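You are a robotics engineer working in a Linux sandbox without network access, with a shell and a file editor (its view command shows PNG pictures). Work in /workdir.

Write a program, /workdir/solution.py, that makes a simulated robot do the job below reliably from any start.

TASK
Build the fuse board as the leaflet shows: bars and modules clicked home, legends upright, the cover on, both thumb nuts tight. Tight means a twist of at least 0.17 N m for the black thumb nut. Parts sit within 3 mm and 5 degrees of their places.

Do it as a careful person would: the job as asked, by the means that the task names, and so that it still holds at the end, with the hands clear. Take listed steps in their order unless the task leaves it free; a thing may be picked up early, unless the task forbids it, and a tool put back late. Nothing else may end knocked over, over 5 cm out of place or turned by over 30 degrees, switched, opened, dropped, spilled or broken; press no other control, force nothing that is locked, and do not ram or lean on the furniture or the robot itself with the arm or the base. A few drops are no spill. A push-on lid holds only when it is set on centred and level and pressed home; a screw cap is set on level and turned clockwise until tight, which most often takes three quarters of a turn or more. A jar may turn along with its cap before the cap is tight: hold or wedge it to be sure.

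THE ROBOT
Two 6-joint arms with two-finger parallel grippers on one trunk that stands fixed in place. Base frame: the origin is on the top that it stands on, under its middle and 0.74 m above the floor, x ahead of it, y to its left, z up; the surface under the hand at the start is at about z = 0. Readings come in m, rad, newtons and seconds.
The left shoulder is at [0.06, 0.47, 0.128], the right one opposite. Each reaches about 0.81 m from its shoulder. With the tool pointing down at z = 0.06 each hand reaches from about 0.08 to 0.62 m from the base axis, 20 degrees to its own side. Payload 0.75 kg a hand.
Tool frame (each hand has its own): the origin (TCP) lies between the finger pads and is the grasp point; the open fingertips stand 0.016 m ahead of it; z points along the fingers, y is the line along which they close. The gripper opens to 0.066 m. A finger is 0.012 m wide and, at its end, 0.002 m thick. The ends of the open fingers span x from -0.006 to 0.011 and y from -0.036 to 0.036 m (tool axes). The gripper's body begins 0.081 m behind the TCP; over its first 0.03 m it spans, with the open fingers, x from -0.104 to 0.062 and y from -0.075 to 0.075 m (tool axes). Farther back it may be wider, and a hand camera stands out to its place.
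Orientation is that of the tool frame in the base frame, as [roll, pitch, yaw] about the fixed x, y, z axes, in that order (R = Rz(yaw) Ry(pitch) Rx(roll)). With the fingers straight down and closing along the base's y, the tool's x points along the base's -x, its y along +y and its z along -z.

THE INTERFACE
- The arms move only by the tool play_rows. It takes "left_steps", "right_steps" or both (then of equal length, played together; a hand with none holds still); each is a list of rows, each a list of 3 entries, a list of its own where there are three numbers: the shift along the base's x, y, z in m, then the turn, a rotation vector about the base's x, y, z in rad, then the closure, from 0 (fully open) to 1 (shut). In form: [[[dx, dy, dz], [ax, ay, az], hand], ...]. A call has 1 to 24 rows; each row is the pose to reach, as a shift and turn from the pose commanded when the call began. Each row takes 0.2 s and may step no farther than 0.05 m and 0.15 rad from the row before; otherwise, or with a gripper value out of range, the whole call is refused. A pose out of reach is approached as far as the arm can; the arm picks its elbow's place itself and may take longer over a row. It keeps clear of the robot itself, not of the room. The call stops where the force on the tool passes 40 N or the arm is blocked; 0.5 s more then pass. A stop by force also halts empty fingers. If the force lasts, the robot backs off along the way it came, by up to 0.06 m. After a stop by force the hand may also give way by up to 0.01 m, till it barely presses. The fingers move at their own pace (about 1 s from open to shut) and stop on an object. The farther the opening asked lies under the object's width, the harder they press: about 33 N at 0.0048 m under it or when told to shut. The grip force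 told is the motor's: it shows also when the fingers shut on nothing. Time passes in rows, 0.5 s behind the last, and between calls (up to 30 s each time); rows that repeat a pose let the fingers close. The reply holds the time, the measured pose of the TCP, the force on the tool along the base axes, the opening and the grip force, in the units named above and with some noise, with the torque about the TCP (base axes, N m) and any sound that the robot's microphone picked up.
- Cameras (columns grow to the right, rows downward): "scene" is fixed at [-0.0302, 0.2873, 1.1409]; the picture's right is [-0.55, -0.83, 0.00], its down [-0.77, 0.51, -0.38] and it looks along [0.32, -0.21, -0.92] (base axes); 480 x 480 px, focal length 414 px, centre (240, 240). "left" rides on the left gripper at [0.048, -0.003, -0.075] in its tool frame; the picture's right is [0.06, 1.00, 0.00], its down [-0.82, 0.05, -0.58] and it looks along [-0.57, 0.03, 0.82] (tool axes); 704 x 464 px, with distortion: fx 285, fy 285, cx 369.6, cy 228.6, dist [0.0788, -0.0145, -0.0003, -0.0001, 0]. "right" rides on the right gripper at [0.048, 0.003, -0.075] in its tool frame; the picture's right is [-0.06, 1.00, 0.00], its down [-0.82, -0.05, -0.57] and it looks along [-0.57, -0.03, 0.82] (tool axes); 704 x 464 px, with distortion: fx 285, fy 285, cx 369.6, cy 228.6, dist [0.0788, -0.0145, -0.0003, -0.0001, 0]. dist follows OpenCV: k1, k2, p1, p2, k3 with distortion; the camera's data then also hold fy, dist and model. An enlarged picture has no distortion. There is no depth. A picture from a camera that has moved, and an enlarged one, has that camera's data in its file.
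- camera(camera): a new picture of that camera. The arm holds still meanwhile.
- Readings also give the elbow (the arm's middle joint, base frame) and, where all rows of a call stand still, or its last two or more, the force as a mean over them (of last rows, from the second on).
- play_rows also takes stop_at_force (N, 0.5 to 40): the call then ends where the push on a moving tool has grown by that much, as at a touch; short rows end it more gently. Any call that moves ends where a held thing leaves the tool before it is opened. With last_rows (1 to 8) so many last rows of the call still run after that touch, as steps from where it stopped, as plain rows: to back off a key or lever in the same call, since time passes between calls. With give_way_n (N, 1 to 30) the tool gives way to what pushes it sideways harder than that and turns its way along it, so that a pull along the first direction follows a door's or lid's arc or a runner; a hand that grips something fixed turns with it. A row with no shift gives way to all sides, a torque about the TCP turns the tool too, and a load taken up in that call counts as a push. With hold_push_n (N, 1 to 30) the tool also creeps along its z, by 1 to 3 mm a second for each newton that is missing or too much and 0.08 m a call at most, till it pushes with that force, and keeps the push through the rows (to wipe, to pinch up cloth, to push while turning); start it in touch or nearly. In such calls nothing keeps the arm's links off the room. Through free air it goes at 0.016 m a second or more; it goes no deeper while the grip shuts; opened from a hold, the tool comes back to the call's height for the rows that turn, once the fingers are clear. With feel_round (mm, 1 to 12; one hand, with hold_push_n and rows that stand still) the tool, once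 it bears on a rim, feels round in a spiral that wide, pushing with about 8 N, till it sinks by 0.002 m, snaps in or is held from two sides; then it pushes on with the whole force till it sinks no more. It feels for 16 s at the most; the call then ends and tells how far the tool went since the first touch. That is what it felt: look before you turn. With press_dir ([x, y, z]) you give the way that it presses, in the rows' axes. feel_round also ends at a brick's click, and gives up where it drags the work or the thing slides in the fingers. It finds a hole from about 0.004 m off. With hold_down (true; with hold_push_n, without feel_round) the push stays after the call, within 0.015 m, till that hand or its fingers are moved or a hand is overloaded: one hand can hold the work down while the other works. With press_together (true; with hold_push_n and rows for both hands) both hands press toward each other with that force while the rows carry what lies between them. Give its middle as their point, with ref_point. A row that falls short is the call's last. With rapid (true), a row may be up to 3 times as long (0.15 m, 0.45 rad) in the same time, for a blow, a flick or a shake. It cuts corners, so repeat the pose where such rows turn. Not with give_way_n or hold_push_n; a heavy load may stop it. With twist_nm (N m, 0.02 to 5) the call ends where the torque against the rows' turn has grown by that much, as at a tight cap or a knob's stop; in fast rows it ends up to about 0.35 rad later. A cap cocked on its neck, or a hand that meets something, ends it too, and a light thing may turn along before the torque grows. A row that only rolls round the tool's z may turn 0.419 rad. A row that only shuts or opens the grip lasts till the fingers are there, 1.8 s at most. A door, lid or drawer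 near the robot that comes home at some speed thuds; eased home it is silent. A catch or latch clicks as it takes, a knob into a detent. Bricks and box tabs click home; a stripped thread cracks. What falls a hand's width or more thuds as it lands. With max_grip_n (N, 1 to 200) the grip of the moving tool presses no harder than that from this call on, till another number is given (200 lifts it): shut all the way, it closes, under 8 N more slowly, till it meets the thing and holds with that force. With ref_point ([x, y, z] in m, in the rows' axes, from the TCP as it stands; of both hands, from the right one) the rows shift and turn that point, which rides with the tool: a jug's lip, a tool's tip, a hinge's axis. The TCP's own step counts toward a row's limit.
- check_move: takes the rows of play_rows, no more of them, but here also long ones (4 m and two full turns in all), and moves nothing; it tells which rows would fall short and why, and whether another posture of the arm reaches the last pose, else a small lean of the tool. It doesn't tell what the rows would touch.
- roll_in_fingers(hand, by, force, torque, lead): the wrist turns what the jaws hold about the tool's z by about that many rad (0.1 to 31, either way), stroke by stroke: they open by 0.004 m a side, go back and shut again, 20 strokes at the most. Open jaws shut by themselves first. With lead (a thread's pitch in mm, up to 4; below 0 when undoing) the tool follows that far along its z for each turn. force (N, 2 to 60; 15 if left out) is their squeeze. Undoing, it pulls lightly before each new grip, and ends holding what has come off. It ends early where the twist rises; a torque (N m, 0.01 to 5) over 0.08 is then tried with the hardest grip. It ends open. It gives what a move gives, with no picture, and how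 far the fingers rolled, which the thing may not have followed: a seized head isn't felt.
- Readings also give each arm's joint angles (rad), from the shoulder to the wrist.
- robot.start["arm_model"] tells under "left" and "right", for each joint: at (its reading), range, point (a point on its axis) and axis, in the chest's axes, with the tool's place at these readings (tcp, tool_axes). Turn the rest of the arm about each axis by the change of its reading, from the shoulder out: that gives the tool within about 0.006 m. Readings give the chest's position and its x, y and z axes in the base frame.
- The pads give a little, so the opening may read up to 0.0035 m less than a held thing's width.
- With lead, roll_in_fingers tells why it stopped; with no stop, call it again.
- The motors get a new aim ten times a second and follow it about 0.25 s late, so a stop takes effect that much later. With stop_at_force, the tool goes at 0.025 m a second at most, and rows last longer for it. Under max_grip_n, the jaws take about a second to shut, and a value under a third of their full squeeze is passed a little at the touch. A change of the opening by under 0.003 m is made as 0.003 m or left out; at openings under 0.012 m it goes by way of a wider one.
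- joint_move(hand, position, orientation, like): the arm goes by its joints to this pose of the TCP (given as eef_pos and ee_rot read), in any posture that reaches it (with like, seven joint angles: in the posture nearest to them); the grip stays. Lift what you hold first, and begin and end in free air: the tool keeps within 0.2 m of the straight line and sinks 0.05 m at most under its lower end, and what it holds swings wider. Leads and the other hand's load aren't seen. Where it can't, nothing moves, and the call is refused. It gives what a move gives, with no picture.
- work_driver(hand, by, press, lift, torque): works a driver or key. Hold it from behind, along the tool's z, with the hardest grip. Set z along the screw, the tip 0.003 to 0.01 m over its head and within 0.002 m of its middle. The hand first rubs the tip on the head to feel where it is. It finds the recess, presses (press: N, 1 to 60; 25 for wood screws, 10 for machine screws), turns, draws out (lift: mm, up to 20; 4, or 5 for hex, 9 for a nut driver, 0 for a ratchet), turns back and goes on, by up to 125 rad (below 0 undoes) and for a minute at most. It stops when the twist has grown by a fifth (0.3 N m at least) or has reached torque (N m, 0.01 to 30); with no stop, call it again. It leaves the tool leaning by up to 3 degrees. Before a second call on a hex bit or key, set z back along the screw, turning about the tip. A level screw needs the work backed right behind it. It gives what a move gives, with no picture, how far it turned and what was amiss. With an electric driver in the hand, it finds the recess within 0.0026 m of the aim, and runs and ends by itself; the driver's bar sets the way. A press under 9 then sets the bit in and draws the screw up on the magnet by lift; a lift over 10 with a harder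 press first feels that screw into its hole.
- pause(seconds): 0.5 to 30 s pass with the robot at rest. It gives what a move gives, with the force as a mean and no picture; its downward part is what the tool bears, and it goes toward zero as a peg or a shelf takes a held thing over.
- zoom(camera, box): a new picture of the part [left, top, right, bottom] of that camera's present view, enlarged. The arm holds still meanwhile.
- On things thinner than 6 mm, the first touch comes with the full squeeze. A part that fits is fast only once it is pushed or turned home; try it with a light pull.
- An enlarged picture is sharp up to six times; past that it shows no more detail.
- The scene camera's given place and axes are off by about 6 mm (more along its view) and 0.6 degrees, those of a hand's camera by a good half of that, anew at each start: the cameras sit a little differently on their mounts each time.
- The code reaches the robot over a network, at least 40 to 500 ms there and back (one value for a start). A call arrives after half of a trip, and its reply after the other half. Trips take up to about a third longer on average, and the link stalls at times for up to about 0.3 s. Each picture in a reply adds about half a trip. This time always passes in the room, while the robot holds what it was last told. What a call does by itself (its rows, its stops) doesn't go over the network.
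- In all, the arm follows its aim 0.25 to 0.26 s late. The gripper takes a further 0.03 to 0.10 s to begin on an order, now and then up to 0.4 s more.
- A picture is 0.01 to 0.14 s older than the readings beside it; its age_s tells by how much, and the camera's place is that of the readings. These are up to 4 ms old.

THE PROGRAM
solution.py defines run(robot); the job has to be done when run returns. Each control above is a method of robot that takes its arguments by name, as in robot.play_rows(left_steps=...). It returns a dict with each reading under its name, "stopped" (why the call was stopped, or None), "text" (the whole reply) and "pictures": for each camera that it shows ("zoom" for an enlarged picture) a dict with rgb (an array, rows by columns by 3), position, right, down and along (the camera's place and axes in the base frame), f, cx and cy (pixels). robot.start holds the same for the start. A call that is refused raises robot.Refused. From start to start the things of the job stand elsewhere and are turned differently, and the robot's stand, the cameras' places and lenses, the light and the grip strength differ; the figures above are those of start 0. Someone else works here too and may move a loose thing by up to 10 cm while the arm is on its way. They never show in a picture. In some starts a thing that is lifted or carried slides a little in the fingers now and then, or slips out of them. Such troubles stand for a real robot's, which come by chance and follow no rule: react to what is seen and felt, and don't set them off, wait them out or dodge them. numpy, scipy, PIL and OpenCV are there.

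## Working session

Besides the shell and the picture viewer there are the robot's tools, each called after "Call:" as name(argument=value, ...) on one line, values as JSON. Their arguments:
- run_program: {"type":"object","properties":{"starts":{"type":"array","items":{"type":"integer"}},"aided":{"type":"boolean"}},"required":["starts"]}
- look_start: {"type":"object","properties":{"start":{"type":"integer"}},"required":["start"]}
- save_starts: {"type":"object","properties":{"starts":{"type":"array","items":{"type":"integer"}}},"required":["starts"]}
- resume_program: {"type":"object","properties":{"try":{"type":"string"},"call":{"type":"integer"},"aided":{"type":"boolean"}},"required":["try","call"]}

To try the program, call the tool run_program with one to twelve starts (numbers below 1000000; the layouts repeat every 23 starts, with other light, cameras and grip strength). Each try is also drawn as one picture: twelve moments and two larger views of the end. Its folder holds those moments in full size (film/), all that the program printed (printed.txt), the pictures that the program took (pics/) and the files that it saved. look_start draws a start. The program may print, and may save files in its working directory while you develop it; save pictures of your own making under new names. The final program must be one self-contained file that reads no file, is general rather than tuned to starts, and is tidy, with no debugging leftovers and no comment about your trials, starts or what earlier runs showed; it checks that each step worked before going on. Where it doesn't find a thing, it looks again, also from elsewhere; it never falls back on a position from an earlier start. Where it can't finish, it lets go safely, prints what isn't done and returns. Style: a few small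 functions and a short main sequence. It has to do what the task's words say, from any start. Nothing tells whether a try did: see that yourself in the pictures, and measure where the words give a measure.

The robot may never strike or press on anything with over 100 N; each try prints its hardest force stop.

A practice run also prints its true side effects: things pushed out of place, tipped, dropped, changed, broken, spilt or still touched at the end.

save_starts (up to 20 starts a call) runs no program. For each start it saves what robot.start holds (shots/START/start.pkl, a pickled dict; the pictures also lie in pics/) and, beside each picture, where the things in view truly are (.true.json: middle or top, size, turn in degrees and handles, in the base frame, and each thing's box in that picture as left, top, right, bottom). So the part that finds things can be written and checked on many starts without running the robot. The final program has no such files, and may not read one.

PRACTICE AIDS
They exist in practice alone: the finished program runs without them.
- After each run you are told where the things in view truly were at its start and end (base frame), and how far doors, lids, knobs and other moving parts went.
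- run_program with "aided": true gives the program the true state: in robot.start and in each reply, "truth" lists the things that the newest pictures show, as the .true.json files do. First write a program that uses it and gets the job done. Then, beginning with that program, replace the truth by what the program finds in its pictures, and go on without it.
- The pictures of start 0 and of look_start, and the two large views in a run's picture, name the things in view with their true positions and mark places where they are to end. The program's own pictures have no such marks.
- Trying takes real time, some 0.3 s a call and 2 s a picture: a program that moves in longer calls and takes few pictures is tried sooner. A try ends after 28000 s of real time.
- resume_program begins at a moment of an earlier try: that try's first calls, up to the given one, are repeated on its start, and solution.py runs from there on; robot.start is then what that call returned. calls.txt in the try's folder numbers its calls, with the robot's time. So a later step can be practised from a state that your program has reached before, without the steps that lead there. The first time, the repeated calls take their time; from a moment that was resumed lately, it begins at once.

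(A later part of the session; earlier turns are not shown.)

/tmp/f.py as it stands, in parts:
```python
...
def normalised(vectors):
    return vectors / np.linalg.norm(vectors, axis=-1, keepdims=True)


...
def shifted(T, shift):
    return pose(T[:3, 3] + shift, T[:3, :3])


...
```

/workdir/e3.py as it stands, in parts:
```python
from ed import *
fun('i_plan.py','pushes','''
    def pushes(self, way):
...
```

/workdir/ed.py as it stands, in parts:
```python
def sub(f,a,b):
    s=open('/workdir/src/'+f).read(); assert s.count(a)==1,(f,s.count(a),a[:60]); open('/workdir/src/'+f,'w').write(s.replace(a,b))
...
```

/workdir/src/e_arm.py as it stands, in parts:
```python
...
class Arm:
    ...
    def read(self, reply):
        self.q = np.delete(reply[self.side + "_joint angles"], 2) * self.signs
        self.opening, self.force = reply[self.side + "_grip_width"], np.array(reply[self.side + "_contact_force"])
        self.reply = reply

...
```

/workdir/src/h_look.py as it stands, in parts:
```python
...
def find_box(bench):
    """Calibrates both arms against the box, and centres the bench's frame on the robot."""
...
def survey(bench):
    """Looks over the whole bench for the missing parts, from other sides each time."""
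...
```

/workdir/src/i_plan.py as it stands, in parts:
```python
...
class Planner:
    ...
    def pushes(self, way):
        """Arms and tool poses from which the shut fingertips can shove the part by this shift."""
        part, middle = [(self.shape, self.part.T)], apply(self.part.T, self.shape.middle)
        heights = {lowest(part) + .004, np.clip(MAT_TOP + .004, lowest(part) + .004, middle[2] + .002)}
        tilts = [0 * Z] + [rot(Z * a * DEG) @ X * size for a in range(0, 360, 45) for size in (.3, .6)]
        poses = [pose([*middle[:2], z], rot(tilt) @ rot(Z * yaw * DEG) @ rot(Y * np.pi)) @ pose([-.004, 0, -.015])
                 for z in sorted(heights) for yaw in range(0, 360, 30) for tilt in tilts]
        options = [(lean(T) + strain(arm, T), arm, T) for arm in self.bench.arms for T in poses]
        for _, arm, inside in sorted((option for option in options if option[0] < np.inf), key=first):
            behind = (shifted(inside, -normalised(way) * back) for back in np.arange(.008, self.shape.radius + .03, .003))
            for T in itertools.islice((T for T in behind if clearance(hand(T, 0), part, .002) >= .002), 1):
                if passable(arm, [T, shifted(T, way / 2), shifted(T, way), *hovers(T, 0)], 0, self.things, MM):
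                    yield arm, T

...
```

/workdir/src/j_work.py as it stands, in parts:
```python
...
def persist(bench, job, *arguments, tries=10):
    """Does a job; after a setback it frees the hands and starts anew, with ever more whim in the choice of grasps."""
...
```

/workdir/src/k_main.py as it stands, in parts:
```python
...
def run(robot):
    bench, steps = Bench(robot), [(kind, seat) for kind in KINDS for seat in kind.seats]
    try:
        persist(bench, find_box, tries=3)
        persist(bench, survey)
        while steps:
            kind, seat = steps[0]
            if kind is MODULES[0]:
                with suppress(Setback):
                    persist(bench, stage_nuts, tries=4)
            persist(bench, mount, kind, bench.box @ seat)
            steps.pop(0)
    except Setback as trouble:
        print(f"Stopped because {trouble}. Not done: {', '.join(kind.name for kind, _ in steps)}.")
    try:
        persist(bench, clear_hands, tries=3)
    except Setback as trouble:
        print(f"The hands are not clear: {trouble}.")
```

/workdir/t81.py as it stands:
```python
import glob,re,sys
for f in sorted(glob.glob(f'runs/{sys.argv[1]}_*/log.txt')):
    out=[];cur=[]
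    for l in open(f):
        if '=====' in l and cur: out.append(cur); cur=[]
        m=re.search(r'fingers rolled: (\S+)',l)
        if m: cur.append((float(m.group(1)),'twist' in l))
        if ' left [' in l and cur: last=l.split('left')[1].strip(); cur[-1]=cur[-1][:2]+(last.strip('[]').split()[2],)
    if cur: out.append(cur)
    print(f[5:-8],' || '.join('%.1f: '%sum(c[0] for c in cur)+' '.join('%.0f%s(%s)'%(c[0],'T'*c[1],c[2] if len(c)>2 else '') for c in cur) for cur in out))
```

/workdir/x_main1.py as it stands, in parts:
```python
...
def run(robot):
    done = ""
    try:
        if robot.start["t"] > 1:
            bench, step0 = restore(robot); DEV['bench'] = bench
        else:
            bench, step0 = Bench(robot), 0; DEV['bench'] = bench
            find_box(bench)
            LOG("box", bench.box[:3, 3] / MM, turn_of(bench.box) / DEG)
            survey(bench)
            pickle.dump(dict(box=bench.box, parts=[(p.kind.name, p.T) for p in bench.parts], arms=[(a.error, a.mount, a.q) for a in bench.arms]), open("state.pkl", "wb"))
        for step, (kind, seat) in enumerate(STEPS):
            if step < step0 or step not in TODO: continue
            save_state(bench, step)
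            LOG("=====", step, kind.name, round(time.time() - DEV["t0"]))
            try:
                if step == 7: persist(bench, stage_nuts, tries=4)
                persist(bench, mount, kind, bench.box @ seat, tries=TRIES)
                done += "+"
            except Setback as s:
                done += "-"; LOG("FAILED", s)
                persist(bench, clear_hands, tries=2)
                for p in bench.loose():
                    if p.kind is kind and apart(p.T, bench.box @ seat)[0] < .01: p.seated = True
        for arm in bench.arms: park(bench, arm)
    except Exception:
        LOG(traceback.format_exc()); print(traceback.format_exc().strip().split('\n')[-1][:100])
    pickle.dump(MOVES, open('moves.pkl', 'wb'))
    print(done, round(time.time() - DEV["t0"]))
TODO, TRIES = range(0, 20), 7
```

```bash
cd /workdir && cat > e4.py <<'EOF'
from ed import *
sub('i_plan.py', """            behind = (shifted(inside, -normalised(way) * back) for back in np.arange(.008, self.shape.radius + .03, .003))
""", """            backs = np.arange(.008, self.shape.radius + .03, .003)
            behind = (shifted(inside, -normalised(way) * back) for back in backs)
""")
s=open('x_main1.py').read()
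s=s.replace("            find_box(bench)\n","            persist(bench, find_box, tries=3)\n").replace("            survey(bench)\n","            persist(bench, survey)\n").replace("TODO, TRIES = range(0, 20), 7","TODO, TRIES = range(0, 20), 10")
open('x_main1.py','w').write(s)
EOF
python e4.py && ./build.sh x_dev.py x_main1.py && OMP_NUM_THREADS=1 timeout 500 python mock.py 0 | tail -3; df -h /workdir | tail -1; du -sh runs
```

```text
2054 solution.py
0 sim 660 s, 377 calls, cpu 20
/dev/vda        252G  7.4G   74G  10% /
5.8G	runs
```

Call:
run_program(starts=[65,68,55,46,47,48,50,52,53,54])

```text
start 65: the program ran to its end; ended at 1804 s after 817 calls; force stops 1, the hardest at 40 N; side effects: none; picture: runs/023_start65/film.png
truly, at the start (base frame, m): slide-in grommet middle [0.536, 0.316, 0.006], turned -76.0 degrees; slide-in grommet middle [0.431, 0.362, 0.021], turned 153.0 degrees; slide-in grommet middle [0.432, 0.305, 0.021], turned -32.0 degrees; slide-in grommet middle [0.462, 0.223, 0.021], turned -7.0 degrees; orange busbar middle [0.517, -0.256, 0.021], turned -147.0 degrees; fuse board cover middle [0.305, 0.345, 0.033], turned -90.0 degrees; blue neutral bar middle [0.46, 0.12, 0.016], turned -16.0 degrees; green earth bar middle [0.444, -0.039, 0.016], turned 93.0 degrees; red main switch middle [0.146, -0.051, 0.018], turned 0.0 degrees; white trip switch middle [0.369, -0.141, 0.027], turned 2.0 degrees; black breaker middle [0.37, -0.318, 0.047], turned -90.0 degrees; purple breaker middle [0.245, -0.22, 0.047], turned -90.0 degrees; purple breaker middle [0.37, -0.367, 0.047], turned -90.0 degrees; yellow breaker middle [0.245, -0.318, 0.047], turned -90.0 degrees; blue breaker middle [0.37, -0.269, 0.047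], turned -90.0 degrees; blue breaker middle [0.245, -0.367, 0.047], turned -90.0 degrees
truly, at the end (base frame, m): slide-in grommet middle [0.398, 0.071, 0.026], turned -90.0 degrees; slide-in grommet middle [0.398, 0.131, 0.026], turned 90.0 degrees; slide-in grommet middle [0.399, 0.011, 0.026], turned 89.0 degrees; orange busbar middle [0.262, 0.04, 0.025], turned -90.0 degrees; fuse board cover middle [0.305, 0.039, 0.063], turned -90.0 degrees; blue neutral bar middle [0.366, 0.099, 0.025], turned -90.0 degrees; green earth bar middle [0.366, -0.017, 0.025], turned 90.0 degrees; red main switch middle [0.305, 0.131, 0.058], turned -90.0 degrees; white trip switch middle [0.305, 0.095, 0.058], turned -90.0 degrees; black breaker middle [0.305, 0.068, 0.058], turned -90.0 degrees; purple breaker middle [0.305, 0.05, 0.058], turned -90.0 degrees; purple breaker middle [0.305, 0.032, 0.058], turned -90.0 degrees; yellow breaker middle [0.305, 0.014, 0.058], turned -90.0 degrees; blue breaker middle [0.305, -0.004, 0.058], turned -90.0 degrees; blue breaker middle [0.305, -0.022, 0.058], turned -90.0 degrees; green breaker middle [0.305, -0.04, 0.058], turned -90.0 degrees
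++++++++++++++++++++ 3041

start 68: the program ran to its end; ended at 1832 s after 770 calls; force stops 0; side effects: none; picture: runs/023_start68/film.png
truly, at the start (base frame, m): slide-in grommet middle [0.433, 0.357, 0.021], turned 50.0 degrees; slide-in grommet middle [0.536, 0.441, 0.006], turned 130.0 degrees; slide-in grommet middle [0.497, 0.301, 0.021], turned -50.0 degrees; slide-in grommet middle [0.439, 0.255, 0.021], turned 166.0 degrees; orange busbar middle [0.504, -0.322, 0.021], turned -138.0 degrees; fuse board cover middle [0.305, 0.345, 0.033], turned -90.0 degrees; blue neutral bar middle [0.465, 0.146, 0.016], turned -9.0 degrees; green earth bar middle [0.48, -0.021, 0.021], turned -90.0 degrees; red main switch middle [0.245, -0.155, 0.047], turned -90.0 degrees; white trip switch middle [0.438, -0.121, 0.027], turned 114.0 degrees; black breaker middle [0.37, -0.318, 0.047], turned -90.0 degrees; purple breaker middle [0.245, -0.22, 0.047], turned -90.0 degrees; purple breaker middle [0.37, -0.367, 0.047], turned -90.0 degrees; yellow breaker middle [0.245, -0.318, 0.047], turned -90.0 degrees; blue breaker middle [0.37, -0.269, 0.047], turned -90.0 degrees; blue breaker middle [0.245, -0.367, 0.047], turned -90.0 degrees
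truly, at the end (base frame, m): slide-in grommet middle [0.398, 0.071, 0.026], turned -90.0 degrees; orange busbar middle [0.262, 0.041, 0.025], turned -90.0 degrees; fuse board cover middle [0.304, 0.039, 0.063], turned -90.0 degrees; blue neutral bar middle [0.365, 0.099, 0.025], turned -90.0 degrees; green earth bar middle [0.365, -0.017, 0.025], turned -90.0 degrees; red main switch middle [0.304, 0.13, 0.058], turned -90.0 degrees; white trip switch middle [0.304, 0.095, 0.058], turned -90.0 degrees; black breaker middle [0.305, 0.068, 0.058], turned -90.0 degrees; purple breaker middle [0.305, 0.05, 0.058], turned -90.0 degrees; purple breaker middle [0.304, 0.032, 0.058], turned -90.0 degrees; yellow breaker middle [0.305, 0.014, 0.058], turned -90.0 degrees; blue breaker middle [0.304, -0.004, 0.058], turned -90.0 degrees; blue breaker middle [0.305, -0.022, 0.058], turned -90.0 degrees; green breaker middle [0.305, -0.04, 0.058], turned -90.0 degrees; grey blank module middle [0.305, -0.058, 0.054], turned -90.0 degrees; black thumb nut middle [0.234, 0.153, 0.081], turned -149.0 degrees
++++++++++++++++++++ 3292

start 55: the program ran to its end; ended at 1875 s after 744 calls; force stops 2, the hardest at 40 N; side effects: none; picture: runs/023_start55/film.png
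truly, at the start (base frame, m): slide-in grommet middle [0.499, 0.374, 0.021], turned -151.0 degrees; slide-in grommet middle [0.433, 0.285, 0.021], turned 77.0 degrees; slide-in grommet middle [0.452, 0.362, 0.021], turned -121.0 degrees; slide-in grommet middle [0.427, 0.19, 0.021], turned -126.0 degrees; orange busbar middle [0.377, -0.408, 0.021], turned 178.0 degrees; fuse board cover middle [0.305, 0.345, 0.033], turned -90.0 degrees; blue neutral bar middle [0.48, 0.101, 0.021], turned -90.0 degrees; green earth bar middle [0.452, -0.048, 0.016], turned -40.0 degrees; red main switch middle [0.245, -0.155, 0.047], turned -90.0 degrees; white trip switch middle [0.37, -0.155, 0.047], turned -90.0 degrees; black breaker middle [0.37, -0.318, 0.047], turned -90.0 degrees; purple breaker middle [0.245, -0.22, 0.047], turned -90.0 degrees; purple breaker middle [0.37, -0.367, 0.047], turned -90.0 degrees; yellow breaker middle [0.245, -0.318, 0.047], turned -90.0 degrees; blue breaker middle [0.37, -0.269, 0.047], turned -90.0 degrees; blue breaker middle [0.245, -0.367, 0.047], turned -90.0 degrees
truly, at the end (base frame, m): slide-in grommet middle [0.398, 0.132, 0.026], turned 90.0 degrees; slide-in grommet middle [0.398, 0.011, 0.026], turned 90.0 degrees; slide-in grommet middle [0.398, 0.072, 0.026], turned 90.0 degrees; fuse board cover middle [0.306, 0.04, 0.063], turned -90.0 degrees; purple breaker middle [0.306, 0.05, 0.058], turned -90.0 degrees; purple breaker middle [0.306, 0.032, 0.058], turned -90.0 degrees; yellow breaker middle [0.306, 0.014, 0.058], turned -90.0 degrees; blue breaker middle [0.305, -0.004, 0.058], turned -90.0 degrees; blue breaker middle [0.306, -0.022, 0.058], turned -90.0 degrees; green breaker middle [0.306, -0.04, 0.058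], turned -90.0 degrees; grey blank module middle [0.306, -0.058, 0.054], turned -90.0 degrees; black thumb nut middle [0.236, -0.071, 0.081], turned -74.0 degrees
++++++++++++++++++++ 3379

start 46: the program ran to its end; ended at 1919 s after 771 calls; force stops 3, the hardest at 43 N; side effects: none; picture: runs/023_start46/film.png
truly, at the start (base frame, m): slide-in grommet middle [0.5, 0.437, 0.021], turned 35.0 degrees; slide-in grommet middle [0.44, 0.441, 0.021], turned -83.0 degrees; slide-in grommet middle [0.532, 0.315, 0.011], turned -137.0 degrees; slide-in grommet middle [0.492, 0.184, 0.021], turned 110.0 degrees; orange busbar middle [0.483, -0.339, 0.021], turned 110.0 degrees; fuse board cover middle [0.297, 0.362, 0.033], turned 78.0 degrees; blue neutral bar middle [0.485, 0.074, 0.016], turned 83.0 degrees; green earth bar middle [0.48, -0.021, 0.021], turned -90.0 degrees; red main switch middle [0.169, -0.129, 0.024], turned -180.0 degrees; white trip switch middle [0.37, -0.155, 0.047], turned -90.0 degrees; black breaker middle [0.37, -0.318, 0.047], turned -90.0 degrees; purple breaker middle [0.245, -0.22, 0.047], turned -90.0 degrees; purple breaker middle [0.37, -0.367, 0.047], turned -90.0 degrees; yellow breaker middle [0.245, -0.318, 0.047], turned -90.0 degrees; blue breaker middle [0.37, -0.269, 0.047], turned -90.0 degrees; blue breaker middle [0.245, -0.367, 0.047], turned -90.0 degrees
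truly, at the end (base frame, m): slide-in grommet middle [0.399, 0.13, 0.026], turned -90.0 degrees; slide-in grommet middle [0.399, 0.01, 0.026], turned 91.0 degrees; slide-in grommet middle [0.399, -0.05, 0.026], turned 90.0 degrees; orange busbar middle [0.263, 0.04, 0.025], turned -90.0 degrees; fuse board cover middle [0.305, 0.039, 0.063], turned -90.0 degrees; blue neutral bar middle [0.366, 0.098, 0.025], turned 90.0 degrees; green earth bar middle [0.366, -0.018, 0.025], turned -90.0 degrees; red main switch middle [0.305, 0.13, 0.058], turned -90.0 degrees; white trip switch middle [0.305, 0.095, 0.058], turned -90.0 degrees; black breaker middle [0.305, 0.067, 0.058], turned -90.0 degrees; purple breaker middle [0.305, 0.049, 0.058], turned -90.0 degrees; purple breaker middle [0.306, 0.031, 0.058], turned -90.0 degrees; yellow breaker middle [0.306, 0.013, 0.058], turned -90.0 degrees; blue breaker middle [0.306, -0.005, 0.058], turned -90.0 degrees; blue breaker middle [0.306, -0.023, 0.058], turned -90.0 degrees; green breaker middle [0.305, -0.041, 0.058], turned -90.0 degrees
++++++++++++++++++++ 3480

start 47: the program ran to its end; ended at 1651 s after 745 calls; force stops 2, the hardest at 40 N; side effects: none; picture: runs/023_start47/film.png
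truly, at the start (base frame, m): slide-in grommet middle [0.505, 0.297, 0.021], turned 79.0 degrees; slide-in grommet middle [0.452, 0.348, 0.021], turned -139.0 degrees; slide-in grommet middle [0.467, 0.487, 0.021], turned -144.0 degrees; slide-in grommet middle [0.5, 0.169, 0.021], turned 85.0 degrees; orange busbar middle [0.455, -0.295, 0.021], turned -84.0 degrees; fuse board cover middle [0.305, 0.345, 0.033], turned -90.0 degrees; blue neutral bar middle [0.48, 0.101, 0.021], turned -90.0 degrees; green earth bar middle [0.431, 0.095, 0.016], turned -100.0 degrees; red main switch middle [0.153, -0.07, 0.023], turned 151.0 degrees; white trip switch middle [0.376, -0.155, 0.027], turned -108.0 degrees; black breaker middle [0.37, -0.318, 0.047], turned -90.0 degrees; purple breaker middle [0.245, -0.22, 0.047], turned -90.0 degrees; purple breaker middle [0.37, -0.367, 0.047], turned -90.0 degrees; yellow breaker middle [0.245, -0.318, 0.047], turned -90.0 degrees; blue breaker middle [0.37, -0.269, 0.047], turned -90.0 degrees; blue breaker middle [0.245, -0.367, 0.047], turned -90.0 degrees
truly, at the end (base frame, m): slide-in grommet middle [0.397, 0.008, 0.026], turned 90.0 degrees; orange busbar middle [0.262, 0.039, 0.025], turned -90.0 degrees; fuse board cover middle [0.304, 0.038, 0.063], turned -90.0 degrees; blue neutral bar middle [0.365, 0.097, 0.025], turned -90.0 degrees; green earth bar middle [0.365, -0.019, 0.025], turned -90.0 degrees; red main switch middle [0.304, 0.129, 0.058], turned -90.0 degrees; white trip switch middle [0.304, 0.093, 0.058], turned -90.0 degrees; black breaker middle [0.304, 0.066, 0.058], turned -90.0 degrees; purple breaker middle [0.303, 0.048, 0.058], turned -90.0 degrees; purple breaker middle [0.304, 0.03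, 0.058], turned -90.0 degrees; yellow breaker middle [0.304, 0.012, 0.058], turned -90.0 degrees; blue breaker middle [0.303, -0.006, 0.058], turned -90.0 degrees; blue breaker middle [0.304, -0.024, 0.058], turned -90.0 degrees; green breaker middle [0.304, -0.042, 0.058], turned -90.0 degrees; grey blank module middle [0.304, -0.06, 0.054], turned -90.0 degrees; black thumb nut middle [0.234, 0.151, 0.081], turned 126.0 degrees
++++++++++++++++++++ 3034

start 48: the program ran to its end; ended at 1570 s after 681 calls; force stops 0; side effects: none; picture: runs/023_start48/film.png
truly, at the start (base frame, m): slide-in grommet middle [0.419, 0.402, 0.021], turned 90.0 degrees; slide-in grommet middle [0.485, 0.427, 0.021], turned 127.0 degrees; slide-in grommet middle [0.433, 0.271, 0.021], turned 92.0 degrees; slide-in grommet middle [0.475, 0.247, 0.021], turned -90.0 degrees; orange busbar middle [0.527, -0.303, 0.02], turned -166.0 degrees; fuse board cover middle [0.305, 0.345, 0.033], turned -90.0 degrees; blue neutral bar middle [0.442, 0.151, 0.016], turned 90.0 degrees; green earth bar middle [0.441, 0.047, 0.016], turned -79.0 degrees; red main switch middle [0.135, -0.184, 0.022], turned -178.0 degrees; white trip switch middle [0.37, -0.155, 0.047], turned -90.0 degrees; black breaker middle [0.37, -0.318, 0.047], turned -90.0 degrees; purple breaker middle [0.245, -0.22, 0.047], turned -90.0 degrees; purple breaker middle [0.37, -0.367, 0.047], turned -90.0 degrees; yellow breaker middle [0.245, -0.318, 0.047], turned -90.0 degrees; blue breaker middle [0.37, -0.269, 0.047], turned -90.0 degrees; blue breaker middle [0.245, -0.367, 0.047], turned -90.0 degrees
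truly, at the end (base frame, m): slide-in grommet middle [0.398, 0.072, 0.026], turned -90.0 degrees; slide-in grommet middle [0.398, 0.132, 0.026], turned 90.0 degrees; slide-in grommet middle [0.399, 0.011, 0.026], turned 90.0 degrees; orange busbar middle [0.263, 0.042, 0.025], turned -90.0 degrees; fuse board cover middle [0.305, 0.041, 0.063], turned -90.0 degrees; blue neutral bar middle [0.366, 0.1, 0.025], turned -90.0 degrees; green earth bar middle [0.366, -0.016, 0.025], turned -90.0 degrees; red main switch middle [0.305, 0.132, 0.058], turned -90.0 degrees; white trip switch middle [0.305, 0.096, 0.058], turned -90.0 degrees; black breaker middle [0.305, 0.069, 0.058], turned -90.0 degrees; purple breaker middle [0.305, 0.051, 0.058], turned -90.0 degrees; purple breaker middle [0.305, 0.033, 0.058], turned -90.0 degrees; yellow breaker middle [0.305, 0.014, 0.058], turned -90.0 degrees; blue breaker middle [0.305, -0.003, 0.058], turned -90.0 degrees; blue breaker middle [0.305, -0.022, 0.058], turned -90.0 degrees; green breaker middle [0.305, -0.04, 0.058], turned -90.0 degrees
++++++++++++++++++++ 2792

start 50: the program ran to its end; ended at 1736 s after 699 calls; force stops 1, the hardest at 40 N; side effects: none; picture: runs/023_start50/film.png
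truly, at the start (base frame, m): slide-in grommet middle [0.441, 0.478, 0.021], turned 25.0 degrees; slide-in grommet middle [0.432, 0.306, 0.021], turned 109.0 degrees; slide-in grommet middle [0.511, 0.401, 0.021], turned 23.0 degrees; slide-in grommet middle [0.45, 0.246, 0.021], turned -143.0 degrees; orange busbar middle [0.273, -0.436, 0.013], turned -6.0 degrees; fuse board cover middle [0.305, 0.345, 0.033], turned -90.0 degrees; blue neutral bar middle [0.48, 0.101, 0.021], turned -90.0 degrees; green earth bar middle [0.469, -0.093, 0.016], turned 76.0 degrees; red main switch middle [0.152, -0.135, 0.022], turned 180.0 degrees; white trip switch middle [0.37, -0.155, 0.047], turned -90.0 degrees; black breaker middle [0.37, -0.318, 0.047], turned -90.0 degrees; purple breaker middle [0.245, -0.22, 0.047], turned -90.0 degrees; purple breaker middle [0.37, -0.367, 0.047], turned -90.0 degrees; yellow breaker middle [0.245, -0.318, 0.047], turned -90.0 degrees; blue breaker middle [0.37, -0.269, 0.047], turned -90.0 degrees; blue breaker middle [0.245, -0.367, 0.047], turned -90.0 degrees
truly, at the end (base frame, m): slide-in grommet middle [0.398, 0.132, 0.026], turned -90.0 degrees; fuse board cover middle [0.305, 0.042, 0.063], turned -90.0 degrees; blue neutral bar middle [0.365, 0.099, 0.025], turned -90.0 degrees; green earth bar middle [0.366, -0.017, 0.025], turned 90.0 degrees; red main switch middle [0.304, 0.131, 0.058], turned -89.0 degrees; white trip switch middle [0.304, 0.096, 0.058], turned -89.0 degrees; black breaker middle [0.305, 0.068, 0.058], turned -90.0 degrees; purple breaker middle [0.305, 0.05, 0.058], turned -90.0 degrees; purple breaker middle [0.305, 0.032, 0.058], turned -90.0 degrees; yellow breaker middle [0.305, 0.014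, 0.058], turned -90.0 degrees; blue breaker middle [0.305, -0.004, 0.058], turned -90.0 degrees; blue breaker middle [0.305, -0.022, 0.058], turned -90.0 degrees; green breaker middle [0.305, -0.04, 0.058], turned -90.0 degrees; grey blank module middle [0.305, -0.058, 0.054], turned -90.0 degrees; black thumb nut middle [0.234, 0.153, 0.081], turned 62.0 degrees; black thumb nut middle [0.235, -0.071, 0.081], turned 132.0 degrees
++++++++++++++++++++ 3057

start 52: the program ran to its end; ended at 1624 s after 766 calls; force stops 4, the hardest at 43 N; side effects: none; picture: runs/023_start52/film.png
truly, at the start (base frame, m): slide-in grommet middle [0.528, 0.48, 0.018], turned 24.0 degrees; slide-in grommet middle [0.46, 0.472, 0.021], turned 85.0 degrees; slide-in grommet middle [0.508, 0.403, 0.021], turned 116.0 degrees; slide-in grommet middle [0.475, 0.247, 0.021], turned -90.0 degrees; orange busbar middle [0.45, -0.36, 0.021], turned 89.0 degrees; fuse board cover middle [0.275, 0.407, 0.033], turned -119.0 degrees; blue neutral bar middle [0.453, 0.06, 0.016], turned -42.0 degrees; green earth bar middle [0.48, -0.021, 0.021], turned -90.0 degrees; red main switch middle [0.144, 0.039, 0.022], turned 169.0 degrees; white trip switch middle [0.37, -0.155, 0.047], turned -90.0 degrees; black breaker middle [0.37, -0.318, 0.047], turned -90.0 degrees; purple breaker middle [0.245, -0.22, 0.047], turned -90.0 degrees; purple breaker middle [0.37, -0.367, 0.047], turned -90.0 degrees; yellow breaker middle [0.245, -0.318, 0.047], turned -90.0 degrees; blue breaker middle [0.37, -0.269, 0.047], turned -90.0 degrees; blue breaker middle [0.245, -0.367, 0.047], turned -90.0 degrees
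truly, at the end (base frame, m): slide-in grommet middle [0.399, 0.072, 0.026], turned -91.0 degrees; orange busbar middle [0.264, 0.041, 0.025], turned -90.0 degrees; fuse board cover middle [0.306, 0.043, 0.063], turned -90.0 degrees; blue neutral bar middle [0.367, 0.099, 0.025], turned -90.0 degrees; green earth bar middle [0.367, -0.017, 0.025], turned -90.0 degrees; red main switch middle [0.306, 0.131, 0.058], turned -90.0 degrees; white trip switch middle [0.306, 0.095, 0.058], turned -90.0 degrees; black breaker middle [0.306, 0.068, 0.058], turned -90.0 degrees; purple breaker middle [0.306, 0.05, 0.058], turned -90.0 degrees; purple breaker middle [0.307, 0.032, 0.058], turned -90.0 degrees; yellow breaker middle [0.307, 0.014, 0.058], turned -90.0 degrees; blue breaker middle [0.307, -0.004, 0.058], turned -90.0 degrees; blue breaker middle [0.307, -0.022, 0.058], turned -90.0 degrees; green breaker middle [0.307, -0.04, 0.058], turned -90.0 degrees; grey blank module middle [0.307, -0.058, 0.054], turned -90.0 degrees; black thumb nut middle [0.236, 0.153, 0.081], turned 90.0 degrees
++++++++++++++++++++ 3009

start 53: the program ran to its end; ended at 1752 s after 784 calls; force stops 2, the hardest at 41 N; side effects: none; picture: runs/023_start53/film.png
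truly, at the start (base frame, m): slide-in grommet middle [0.486, 0.303, 0.021], turned 163.0 degrees; slide-in grommet middle [0.509, 0.392, 0.021], turned 3.0 degrees; slide-in grommet middle [0.432, 0.343, 0.021], turned -161.0 degrees; slide-in grommet middle [0.482, 0.197, 0.021], turned -120.0 degrees; orange busbar middle [0.46, -0.356, 0.021], turned 99.0 degrees; fuse board cover middle [0.305, 0.345, 0.033], turned -90.0 degrees; blue neutral bar middle [0.432, 0.127, 0.016], turned 78.0 degrees; green earth bar middle [0.459, -0.043, 0.016], turned -34.0 degrees; red main switch middle [0.155, 0.069, 0.022], turned 180.0 degrees; white trip switch middle [0.38, -0.147, 0.027], turned -111.0 degrees; black breaker middle [0.37, -0.318, 0.047], turned -90.0 degrees; purple breaker middle [0.245, -0.22, 0.047], turned -90.0 degrees; purple breaker middle [0.37, -0.367, 0.047], turned -90.0 degrees; yellow breaker middle [0.245, -0.318, 0.047], turned -90.0 degrees; blue breaker middle [0.37, -0.269, 0.047], turned -90.0 degrees; blue breaker middle [0.245, -0.367, 0.047], turned -90.0 degrees
truly, at the end (base frame, m): slide-in grommet middle [0.4, -0.049, 0.026], turned 91.0 degrees; fuse board cover middle [0.306, 0.039, 0.063], turned -90.0 degrees; blue neutral bar middle [0.366, 0.099, 0.025], turned 90.0 degrees; green earth bar middle [0.367, -0.017, 0.025], turned 91.0 degrees; red main switch middle [0.306, 0.131, 0.058], turned -90.0 degrees; white trip switch middle [0.306, 0.095, 0.058], turned -90.0 degrees; black breaker middle [0.306, 0.068, 0.058], turned -90.0 degrees; purple breaker middle [0.305, 0.05, 0.058], turned -90.0 degrees; purple breaker middle [0.306, 0.032, 0.058], turned -90.0 degrees; yellow breaker middle [0.306, 0.014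, 0.058], turned -90.0 degrees; blue breaker middle [0.307, -0.004, 0.058], turned -90.0 degrees; blue breaker middle [0.306, -0.022, 0.058], turned -90.0 degrees; green breaker middle [0.306, -0.04, 0.058], turned -90.0 degrees; grey blank module middle [0.307, -0.058, 0.054], turned -90.0 degrees; black thumb nut middle [0.235, 0.152, 0.081], turned 17.0 degrees; black thumb nut middle [0.237, -0.072, 0.081], turned -107.0 degrees
++++++++++++++++++++ 3299

start 54: the program ran to its end; ended at 1759 s after 790 calls; force stops 0; side effects: none; picture: runs/023_start54/film.png
truly, at the start (base frame, m): slide-in grommet middle [0.509, 0.463, 0.006], turned 157.0 degrees; slide-in grommet middle [0.447, 0.243, 0.021], turned 105.0 degrees; slide-in grommet middle [0.503, 0.238, 0.021], turned -83.0 degrees; slide-in grommet middle [0.475, 0.197, 0.021], turned -90.0 degrees; orange busbar middle [0.468, -0.382, 0.021], turned 99.0 degrees; fuse board cover middle [0.309, 0.365, 0.033], turned -94.0 degrees; blue neutral bar middle [0.442, 0.072, 0.016], turned 105.0 degrees; green earth bar middle [0.469, -0.079, 0.016], turned 116.0 degrees; red main switch middle [0.164, -0.193, 0.024], turned 180.0 degrees; white trip switch middle [0.424, -0.222, 0.027], turned -101.0 degrees; black breaker middle [0.37, -0.368, 0.047], turned -90.0 degrees; purple breaker middle [0.245, -0.27, 0.047], turned -90.0 degrees; purple breaker middle [0.37, -0.417, 0.047], turned -90.0 degrees; yellow breaker middle [0.245, -0.368, 0.047], turned -90.0 degrees; blue breaker middle [0.37, -0.319, 0.047], turned -90.0 degrees; blue breaker middle [0.245, -0.417, 0.047], turned -90.0 degrees
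truly, at the end (base frame, m): slide-in grommet middle [0.398, 0.082, 0.026], turned -90.0 degrees; slide-in grommet middle [0.399, 0.022, 0.026], turned 90.0 degrees; orange busbar middle [0.263, -0.01, 0.025], turned -90.0 degrees; fuse board cover middle [0.305, -0.011, 0.063], turned -90.0 degrees; blue neutral bar middle [0.366, 0.049, 0.025], turned 91.0 degrees; green earth bar middle [0.367, -0.067, 0.025], turned 90.0 degrees; white trip switch middle [0.305, 0.045, 0.058], turned -90.0 degrees; black breaker middle [0.305, 0.018, 0.058], turned -90.0 degrees; purple breaker middle [0.305, 0.0, 0.058], turned -90.0 degrees; purple breaker middle [0.306, -0.018, 0.058], turned -90.0 degrees; yellow breaker middle [0.306, -0.036, 0.058], turned -90.0 degrees; blue breaker middle [0.306, -0.054, 0.058], turned -90.0 degrees; blue breaker middle [0.306, -0.072, 0.058], turned -90.0 degrees; green breaker middle [0.306, -0.09, 0.058], turned -90.0 degrees; grey blank module middle [0.306, -0.108, 0.054], turned -90.0 degrees; black thumb nut middle [0.235, 0.102, 0.081], turned 147.0 degrees
++++++++++++++++++++ 3207
```

```bash
cd /workdir && for s in 65 68 55 46 47 48 50 52 53 54; do echo "== $s"; grep "SETBACK\|FAILED\|shove \|hand over" runs/023_start$s/log.txt | cut -c1-130; done; python t81.py "023"; ls runs/023_start65 | head -20; ls runs/023_start65/film
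```

```text
== 65
  146 c54 SETBACK the grommet lies otherwise than it seemed
  163 c63 hand over [297.2 39.0 138.9] [0.00 0.00 19.0] [0.50 0.00 -0.87]
  308 c131 hand over [325.6 22.7 131.1] [0.00 0.00 15.0] [-0.50 0.00 -0.87]
  388 c164 hand over [310.0 -22.6 130.6] [-12.0 0.00 15.0] [0.00 0.00 -1.0]
  522 c227 hand over [293.8 -14.0 104.3] [0.00 0.00 55.0] [0.00 -0.00 -1.0]
  524 c228 SETBACK the right arm fell short: stopped in row 4 (right hand): the held thing left the tool; the commanded pose is no
  594 c260 SETBACK the left arm fell short: stopped in row 1 (left hand): the held thing left the tool; the commanded pose is now 
  839 c400 SETBACK the right arm fell short: stopped in row 5 (right hand): the held thing left the tool; the commanded pose is no
  977 c486 shove grey blank right [20.0 34.6 0.00] 17.2
== 68
  141 c38 SETBACK the grommet lies otherwise than it seemed
  421 c154 hand over [330.2 25.1 142.5] [12.0 0.00 15.0] [-0.50 0.00 -0.87]
 1085 c452 shove grey blank right [6.9 39.4 0.00] 34.4
== 55
  382 c132 hand over [294.8 43.8 138.5] [28.0 0.00 15.0] [-0.17 0.00 -0.98]
  513 c194 shove busbar right [-30.6 -25.7 0.00] 34.4
  607 c226 SETBACK the busbar is not home
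== 46
  248 c83 hand over [316.5 38.9 135.4] [0.00 0.00 19.0] [-0.34 0.00 -0.94]
  381 c133 hand over [299.0 31.1 130.7] [12.0 0.00 13.0] [0.00 0.00 -1.0]
  545 c214 SETBACK the green earth bar does not click home
== 47
  372 c157 hand over [311.1 -23.9 130.1] [12.0 0.00 13.0] [0.00 0.00 -1.0]
  715 c330 SETBACK the right arm fell short: stopped in row 1 (right hand): the force on the tool passed its limit at 40 N (the re
  987 c481 SETBACK the cover lies otherwise than it seemed
  997 c485 SETBACK the cover lies otherwise than it seemed
== 48
  318 c129 hand over [330.2 25.1 142.5] [12.0 0.00 15.0] [-0.50 0.00 -0.87]
  389 c157 SETBACK the right arm fell short: stopped in row 5 (right hand): the held thing left the tool; the commanded pose is no
  433 c174 hand over [316.6 25.7 127.9] [-12.0 0.00 15.0] [0.17 0.00 -0.98]
  578 c235 hand over [293.8 -14.0 104.3] [0.00 0.00 55.0] [0.00 -0.00 -1.0]
== 50
  366 c137 hand over [295.7 25.2 133.9] [12.0 0.00 15.0] [-0.17 0.00 -0.98]
  433 c164 hand over [316.7 22.4 129.2] [-20.0 0.00 14.0] [0.00 0.00 -1.0]
== 52
  292 c132 hand over [303.9 40.7 131.2] [28.0 0.00 15.0] [-0.50 0.00 -0.87]
  462 c232 SETBACK the red main switch is not where it was
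  924 c483 SETBACK the cover lies otherwise than it seemed
  934 c487 SETBACK the cover lies otherwise than it seemed
== 53
  310 c131 hand over [292.4 -25.3 140.1] [-12.0 0.00 15.0] [0.50 0.00 -0.87]
  373 c159 SETBACK the hand has no room at the green earth bar
  390 c168 hand over [297.5 40.4 137.4] [28.0 0.00 15.0] [0.00 0.00 -1.0]
  493 c231 SETBACK the green earth bar does not click home
  594 c281 hand over [293.8 -14.0 104.3] [0.00 0.00 55.0] [0.00 -0.00 -1.0]
== 54
  125 c38 SETBACK the grommet lies otherwise than it seemed
  312 c115 shove grommet left [-30.6 25.7 0.00] 0.00
  363 c126 shove grommet left [-20.0 0.00 0.00] 0.00
  440 c145 hand over [303.1 36.7 134.4] [0.00 0.00 15.0] [0.00 0.00 -1.0]
  504 c173 hand over [299.5 26.8 130.7] [12.0 0.00 13.0] [0.00 0.00 -1.0]
  506 c174 SETBACK the right arm fell short: stopped in row 7 (right hand): the held thing left the tool; the commanded pose is no
  542 c189 hand over [289.1 -29.2 137.0] [0.00 0.00 15.0] [0.34 0.00 -0.94]
  614 c218 hand over [294.7 -25.9 133.1] [-12.0 0.00 13.0] [0.00 0.00 -1.0]
  714 c264 hand over [293.8 -14.0 104.3] [0.00 0.00 55.0] [0.00 -0.00 -1.0]
  771 c290 shove white trip switch right [-10.0 17.3 0.00] 0.00
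023_start46 39.0: 12(3.0) 15(0.68) 7(-0.74) 5T(-1.2) || 37.9: 16(3.4) 9(2.4) 10(0.52) 2T(0.08)
023_start47 38.2: 12(2.6) 15(0.47) 12T(-1.3) || 39.7: 10(5.1) 10(3.2) 16(0.43) 4T(0.47)
023_start48 38.0: 15(3.9) 15(1.4) 8T(-0.52) || 38.1: 9(4.0) 9(2.6) 16(-0.01) 4T(-0.37)
023_start50 37.6: 15(2.9) 12(1.9) 8(0.79) 3T(1.5) || 38.1: 9(3.2) 16(0.62) 13T(-0.99)
023_start52 39.4: 18(3.1) 18(0.20) 3(0.49) 0T(0.60) || 38.7: 12(3.2) 8(2.0) 10(0.33) 5(-0.58) 4T(-0.75)
023_start53 38.4: 15(2.8) 12(0.92) 5(0.06) 7T(-0.95) || 40.7: 8(2.8) 10(1.3) 15(-0.81) 8T(-1.5)
023_start54 40.6: 15(2.5) 15(0.59) 8(-0.35) 2T(-0.16) || 40.1: 15(3.5) 18(0.49) 7T(-0.52)
023_start55 38.3: 15(2.3) 15(-0.11) 8T(-1.4) || 40.9: 15(1.7) 15(0.10) 9(-1.1) 2(-0.70) 0T(-0.52)
023_start65 37.9: 12(3.4) 12(0.89) 14T(-1.2) || 39.8: 9(4.9) 7(3.6) 11(2.0) 9(0.02) 3T(-0.23)
023_start68 39.0: 15(2.4) 18(-1.0) 5T(-1.5) || 38.4: 10(5.1) 16(1.6) 10(-0.92) 2T(-0.70)
calls.txt
film
film.png
log.txt
moves.pkl
pics
printed.txt
s001.jpg
s001.pkl
s002.jpg
s002.pkl
s003.jpg
s003.pkl
s004.jpg
s004.pkl
s005.jpg
s005.pkl
s006.jpg
s006.pkl
s007.jpg
00_0s.png
01_55s.png
02_90s.png
03_163s.png
04_254s.png
05_397s.png
06_548s.png
07_751s.png
08_926s.png
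09_1178s.png
10_1460s.png
11_1804s.png
```

View /workdir/runs/023_start65/film.png

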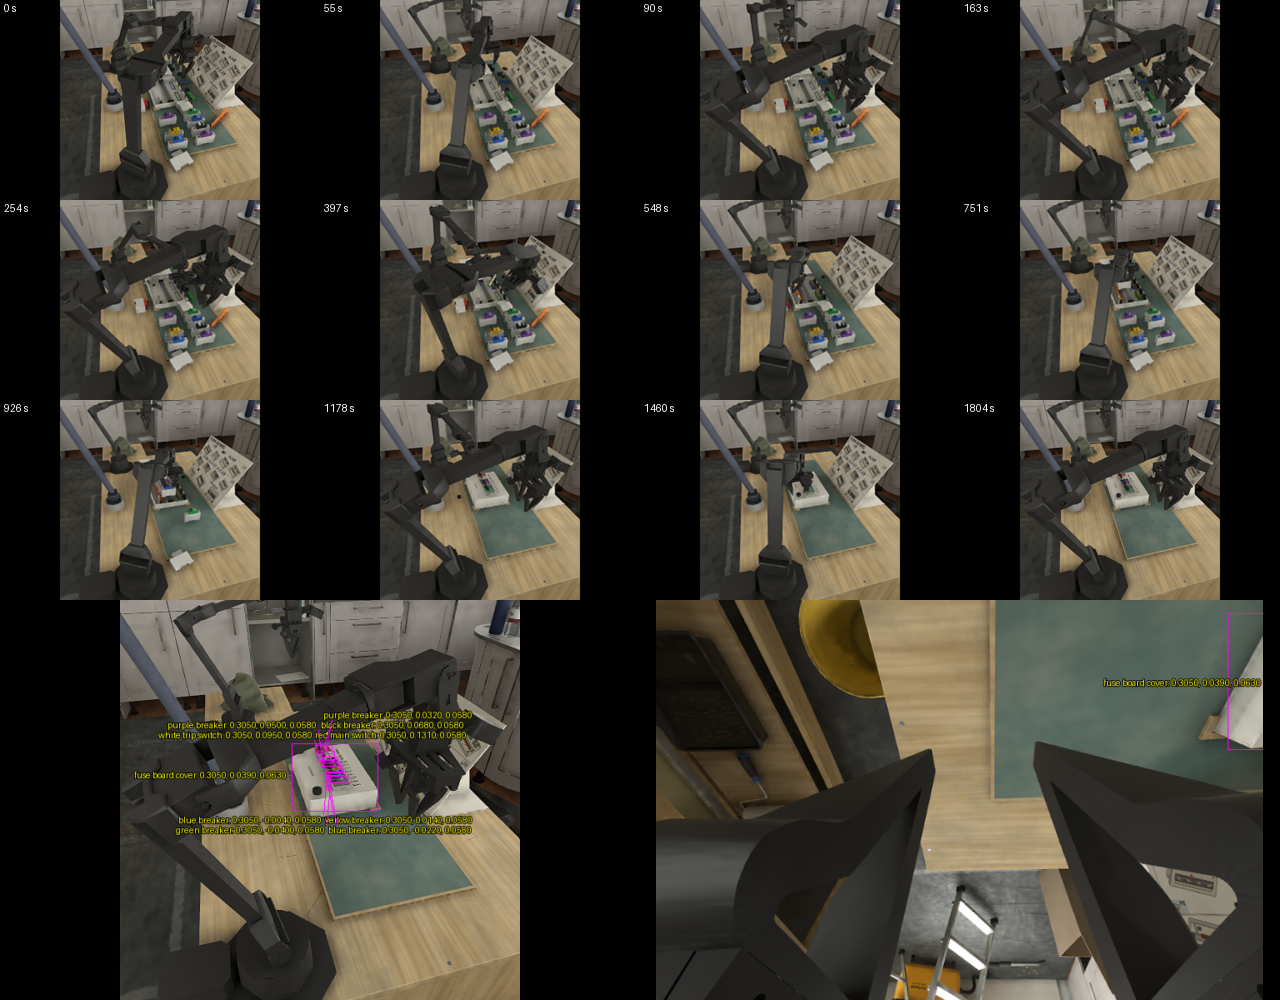

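```bash
cd /workdir && cat sheet.py && grep -n "load grey\|load blue neutral\|load green earth\|part grey\|load cover\|=====" runs/023_start48/log.txt | cut -c1-110 | head -60; ls pics v | head -60
```

```text
from tools import *
import sys
# sheet.py RUN cols scale ST:n,n-m ...
run,cols,scale=int(sys.argv[1]),int(sys.argv[2]),float(sys.argv[3]); out=[]
for a in sys.argv[4:]:
    st,ks=a.split(':'); d=sorted(glob.glob(f'/workdir/runs/{"%03d"%run if run else "*"}_start{st}'))[-1]
    for k in ks.split(','):
        k=list(map(int,k.split('-')))
        for n in range(k[0],k[-1]+1): out.append(im(d+'/s%03d.jpg'%n))
grid(out,cols,'/workdir/v/a.png',scale)
49:  107 c37 ===== 0 grommet 212
71:  168 c56 ===== 1 grommet 313
104:  241 c91 ===== 2 grommet 448
125:  271 c107 ===== 3 grommet 499
145:  302 c123 ===== 4 blue neutral bar 559
156:  327 c131 #56 load blue neutral bar 0.51 [-2.0 -0.13 -0.99 1.5 -0.25 -0.21]
166:  356 c143 #61 load blue neutral bar 0.36 [0.41 0.03 -0.22 -0.49 0.20 0.28]
167:  356 c143 #62 load blue neutral bar 0.36 [0.41 0.03 -0.21 -0.47 0.17 0.27]
169:  359 c144 #63 load blue neutral bar 0.34 [1.3 -0.20 -1.7 0.53 0.60 -0.34]
170:  359 c144 #64 load blue neutral bar 0.34 [1.3 -0.09 -1.7 0.29 0.59 -0.20]
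176:  370 c151 ===== 5 green earth bar 660
200:  445 c177 #72 load green earth bar 0.49 [0.34 -0.24 2.4 0.16 -0.77 -0.64]
210:  478 c189 #77 load green earth bar 0.40 [0.59 -0.66 -0.39 2.6 -0.32 0.12]
211:  478 c189 #78 load green earth bar 0.40 [0.58 -0.66 -0.40 2.6 -0.32 0.11]
213:  480 c190 #79 load green earth bar 0.38 [0.06 0.59 -0.06 -1.4 0.04 0.06]
214:  480 c190 #80 load green earth bar 0.38 [0.07 0.59 -0.07 -1.4 0.04 0.06]
220:  491 c197 ===== 6 busbar 835
242:  530 c216 ===== 7 red main switch 917
284:  630 c260 ===== 8 white trip switch 1099
303:  666 c278 ===== 9 black breaker 1172
321:  703 c296 ===== 10 purple breaker 1244
344:  746 c320 ===== 11 purple breaker 1336
360:  780 c336 ===== 12 yellow breaker 1392
378:  817 c354 ===== 13 blue breaker 1461
395:  854 c374 ===== 14 blue breaker 1524
412:  887 c391 ===== 15 green breaker 1595
431:  921 c411 ===== 16 grey blank 1676
433:  924 c412 #139 part grey blank 0.48 0.98 [-1.6 -0.28 0.11 -0.41 0.24 -0.37]
434:  927 c414 #140 part grey blank 0.46 0.97 [0.05 0.11 0.03 -0.39 0.08 0.15]
438:  936 c418 #141 load grey blank 0.44 [2.0 0.46 1.9 -0.10 1.4 -0.04]
439:  936 c418 #142 load grey blank 0.41 [1.7 0.13 2.5 -0.50 1.5 -0.27]
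441:  939 c419 #143 load grey blank 0.42 [-0.23 -0.54 0.56 0.35 0.10 0.12]
442:  939 c419 #144 load grey blank 0.42 [-0.27 -0.60 0.75 0.27 0.15 0.07]
448:  950 c426 ===== 17 cover 1736
457:  971 c434 #147 load cover 0.43 [1.3 0.63 0.32 -1.2 0.14 -0.05]
458:  971 c434 #148 load cover 0.43 [1.6 0.63 0.45 -1.0 -0.00 0.02]
460:  973 c435 #149 load cover 0.47 [-0.23 -0.04 0.37 0.33 -0.12 0.08]
469:  985 c443 ===== 18 thumb nut 1796
502: 1261 c485 ===== 19 thumb nut 2317
pics:

v:
a.png
b.png
found0.pkl
found1.pkl
found13.pkl
found2.pkl
found20.pkl
found4.pkl
found5.pkl
found9.pkl
g_look_old.py
grom.pkl
m1.txt
m2.txt
o1
o1.txt
o2
o2.txt
o32.txt
p1.txt
p2.txt
self.pkl
src_ctx3
truth.txt
```

```bash
cd /workdir && python sheet.py 23 2 1.0 48:139,141,147,149,56,77
```

```text
(no output)
```

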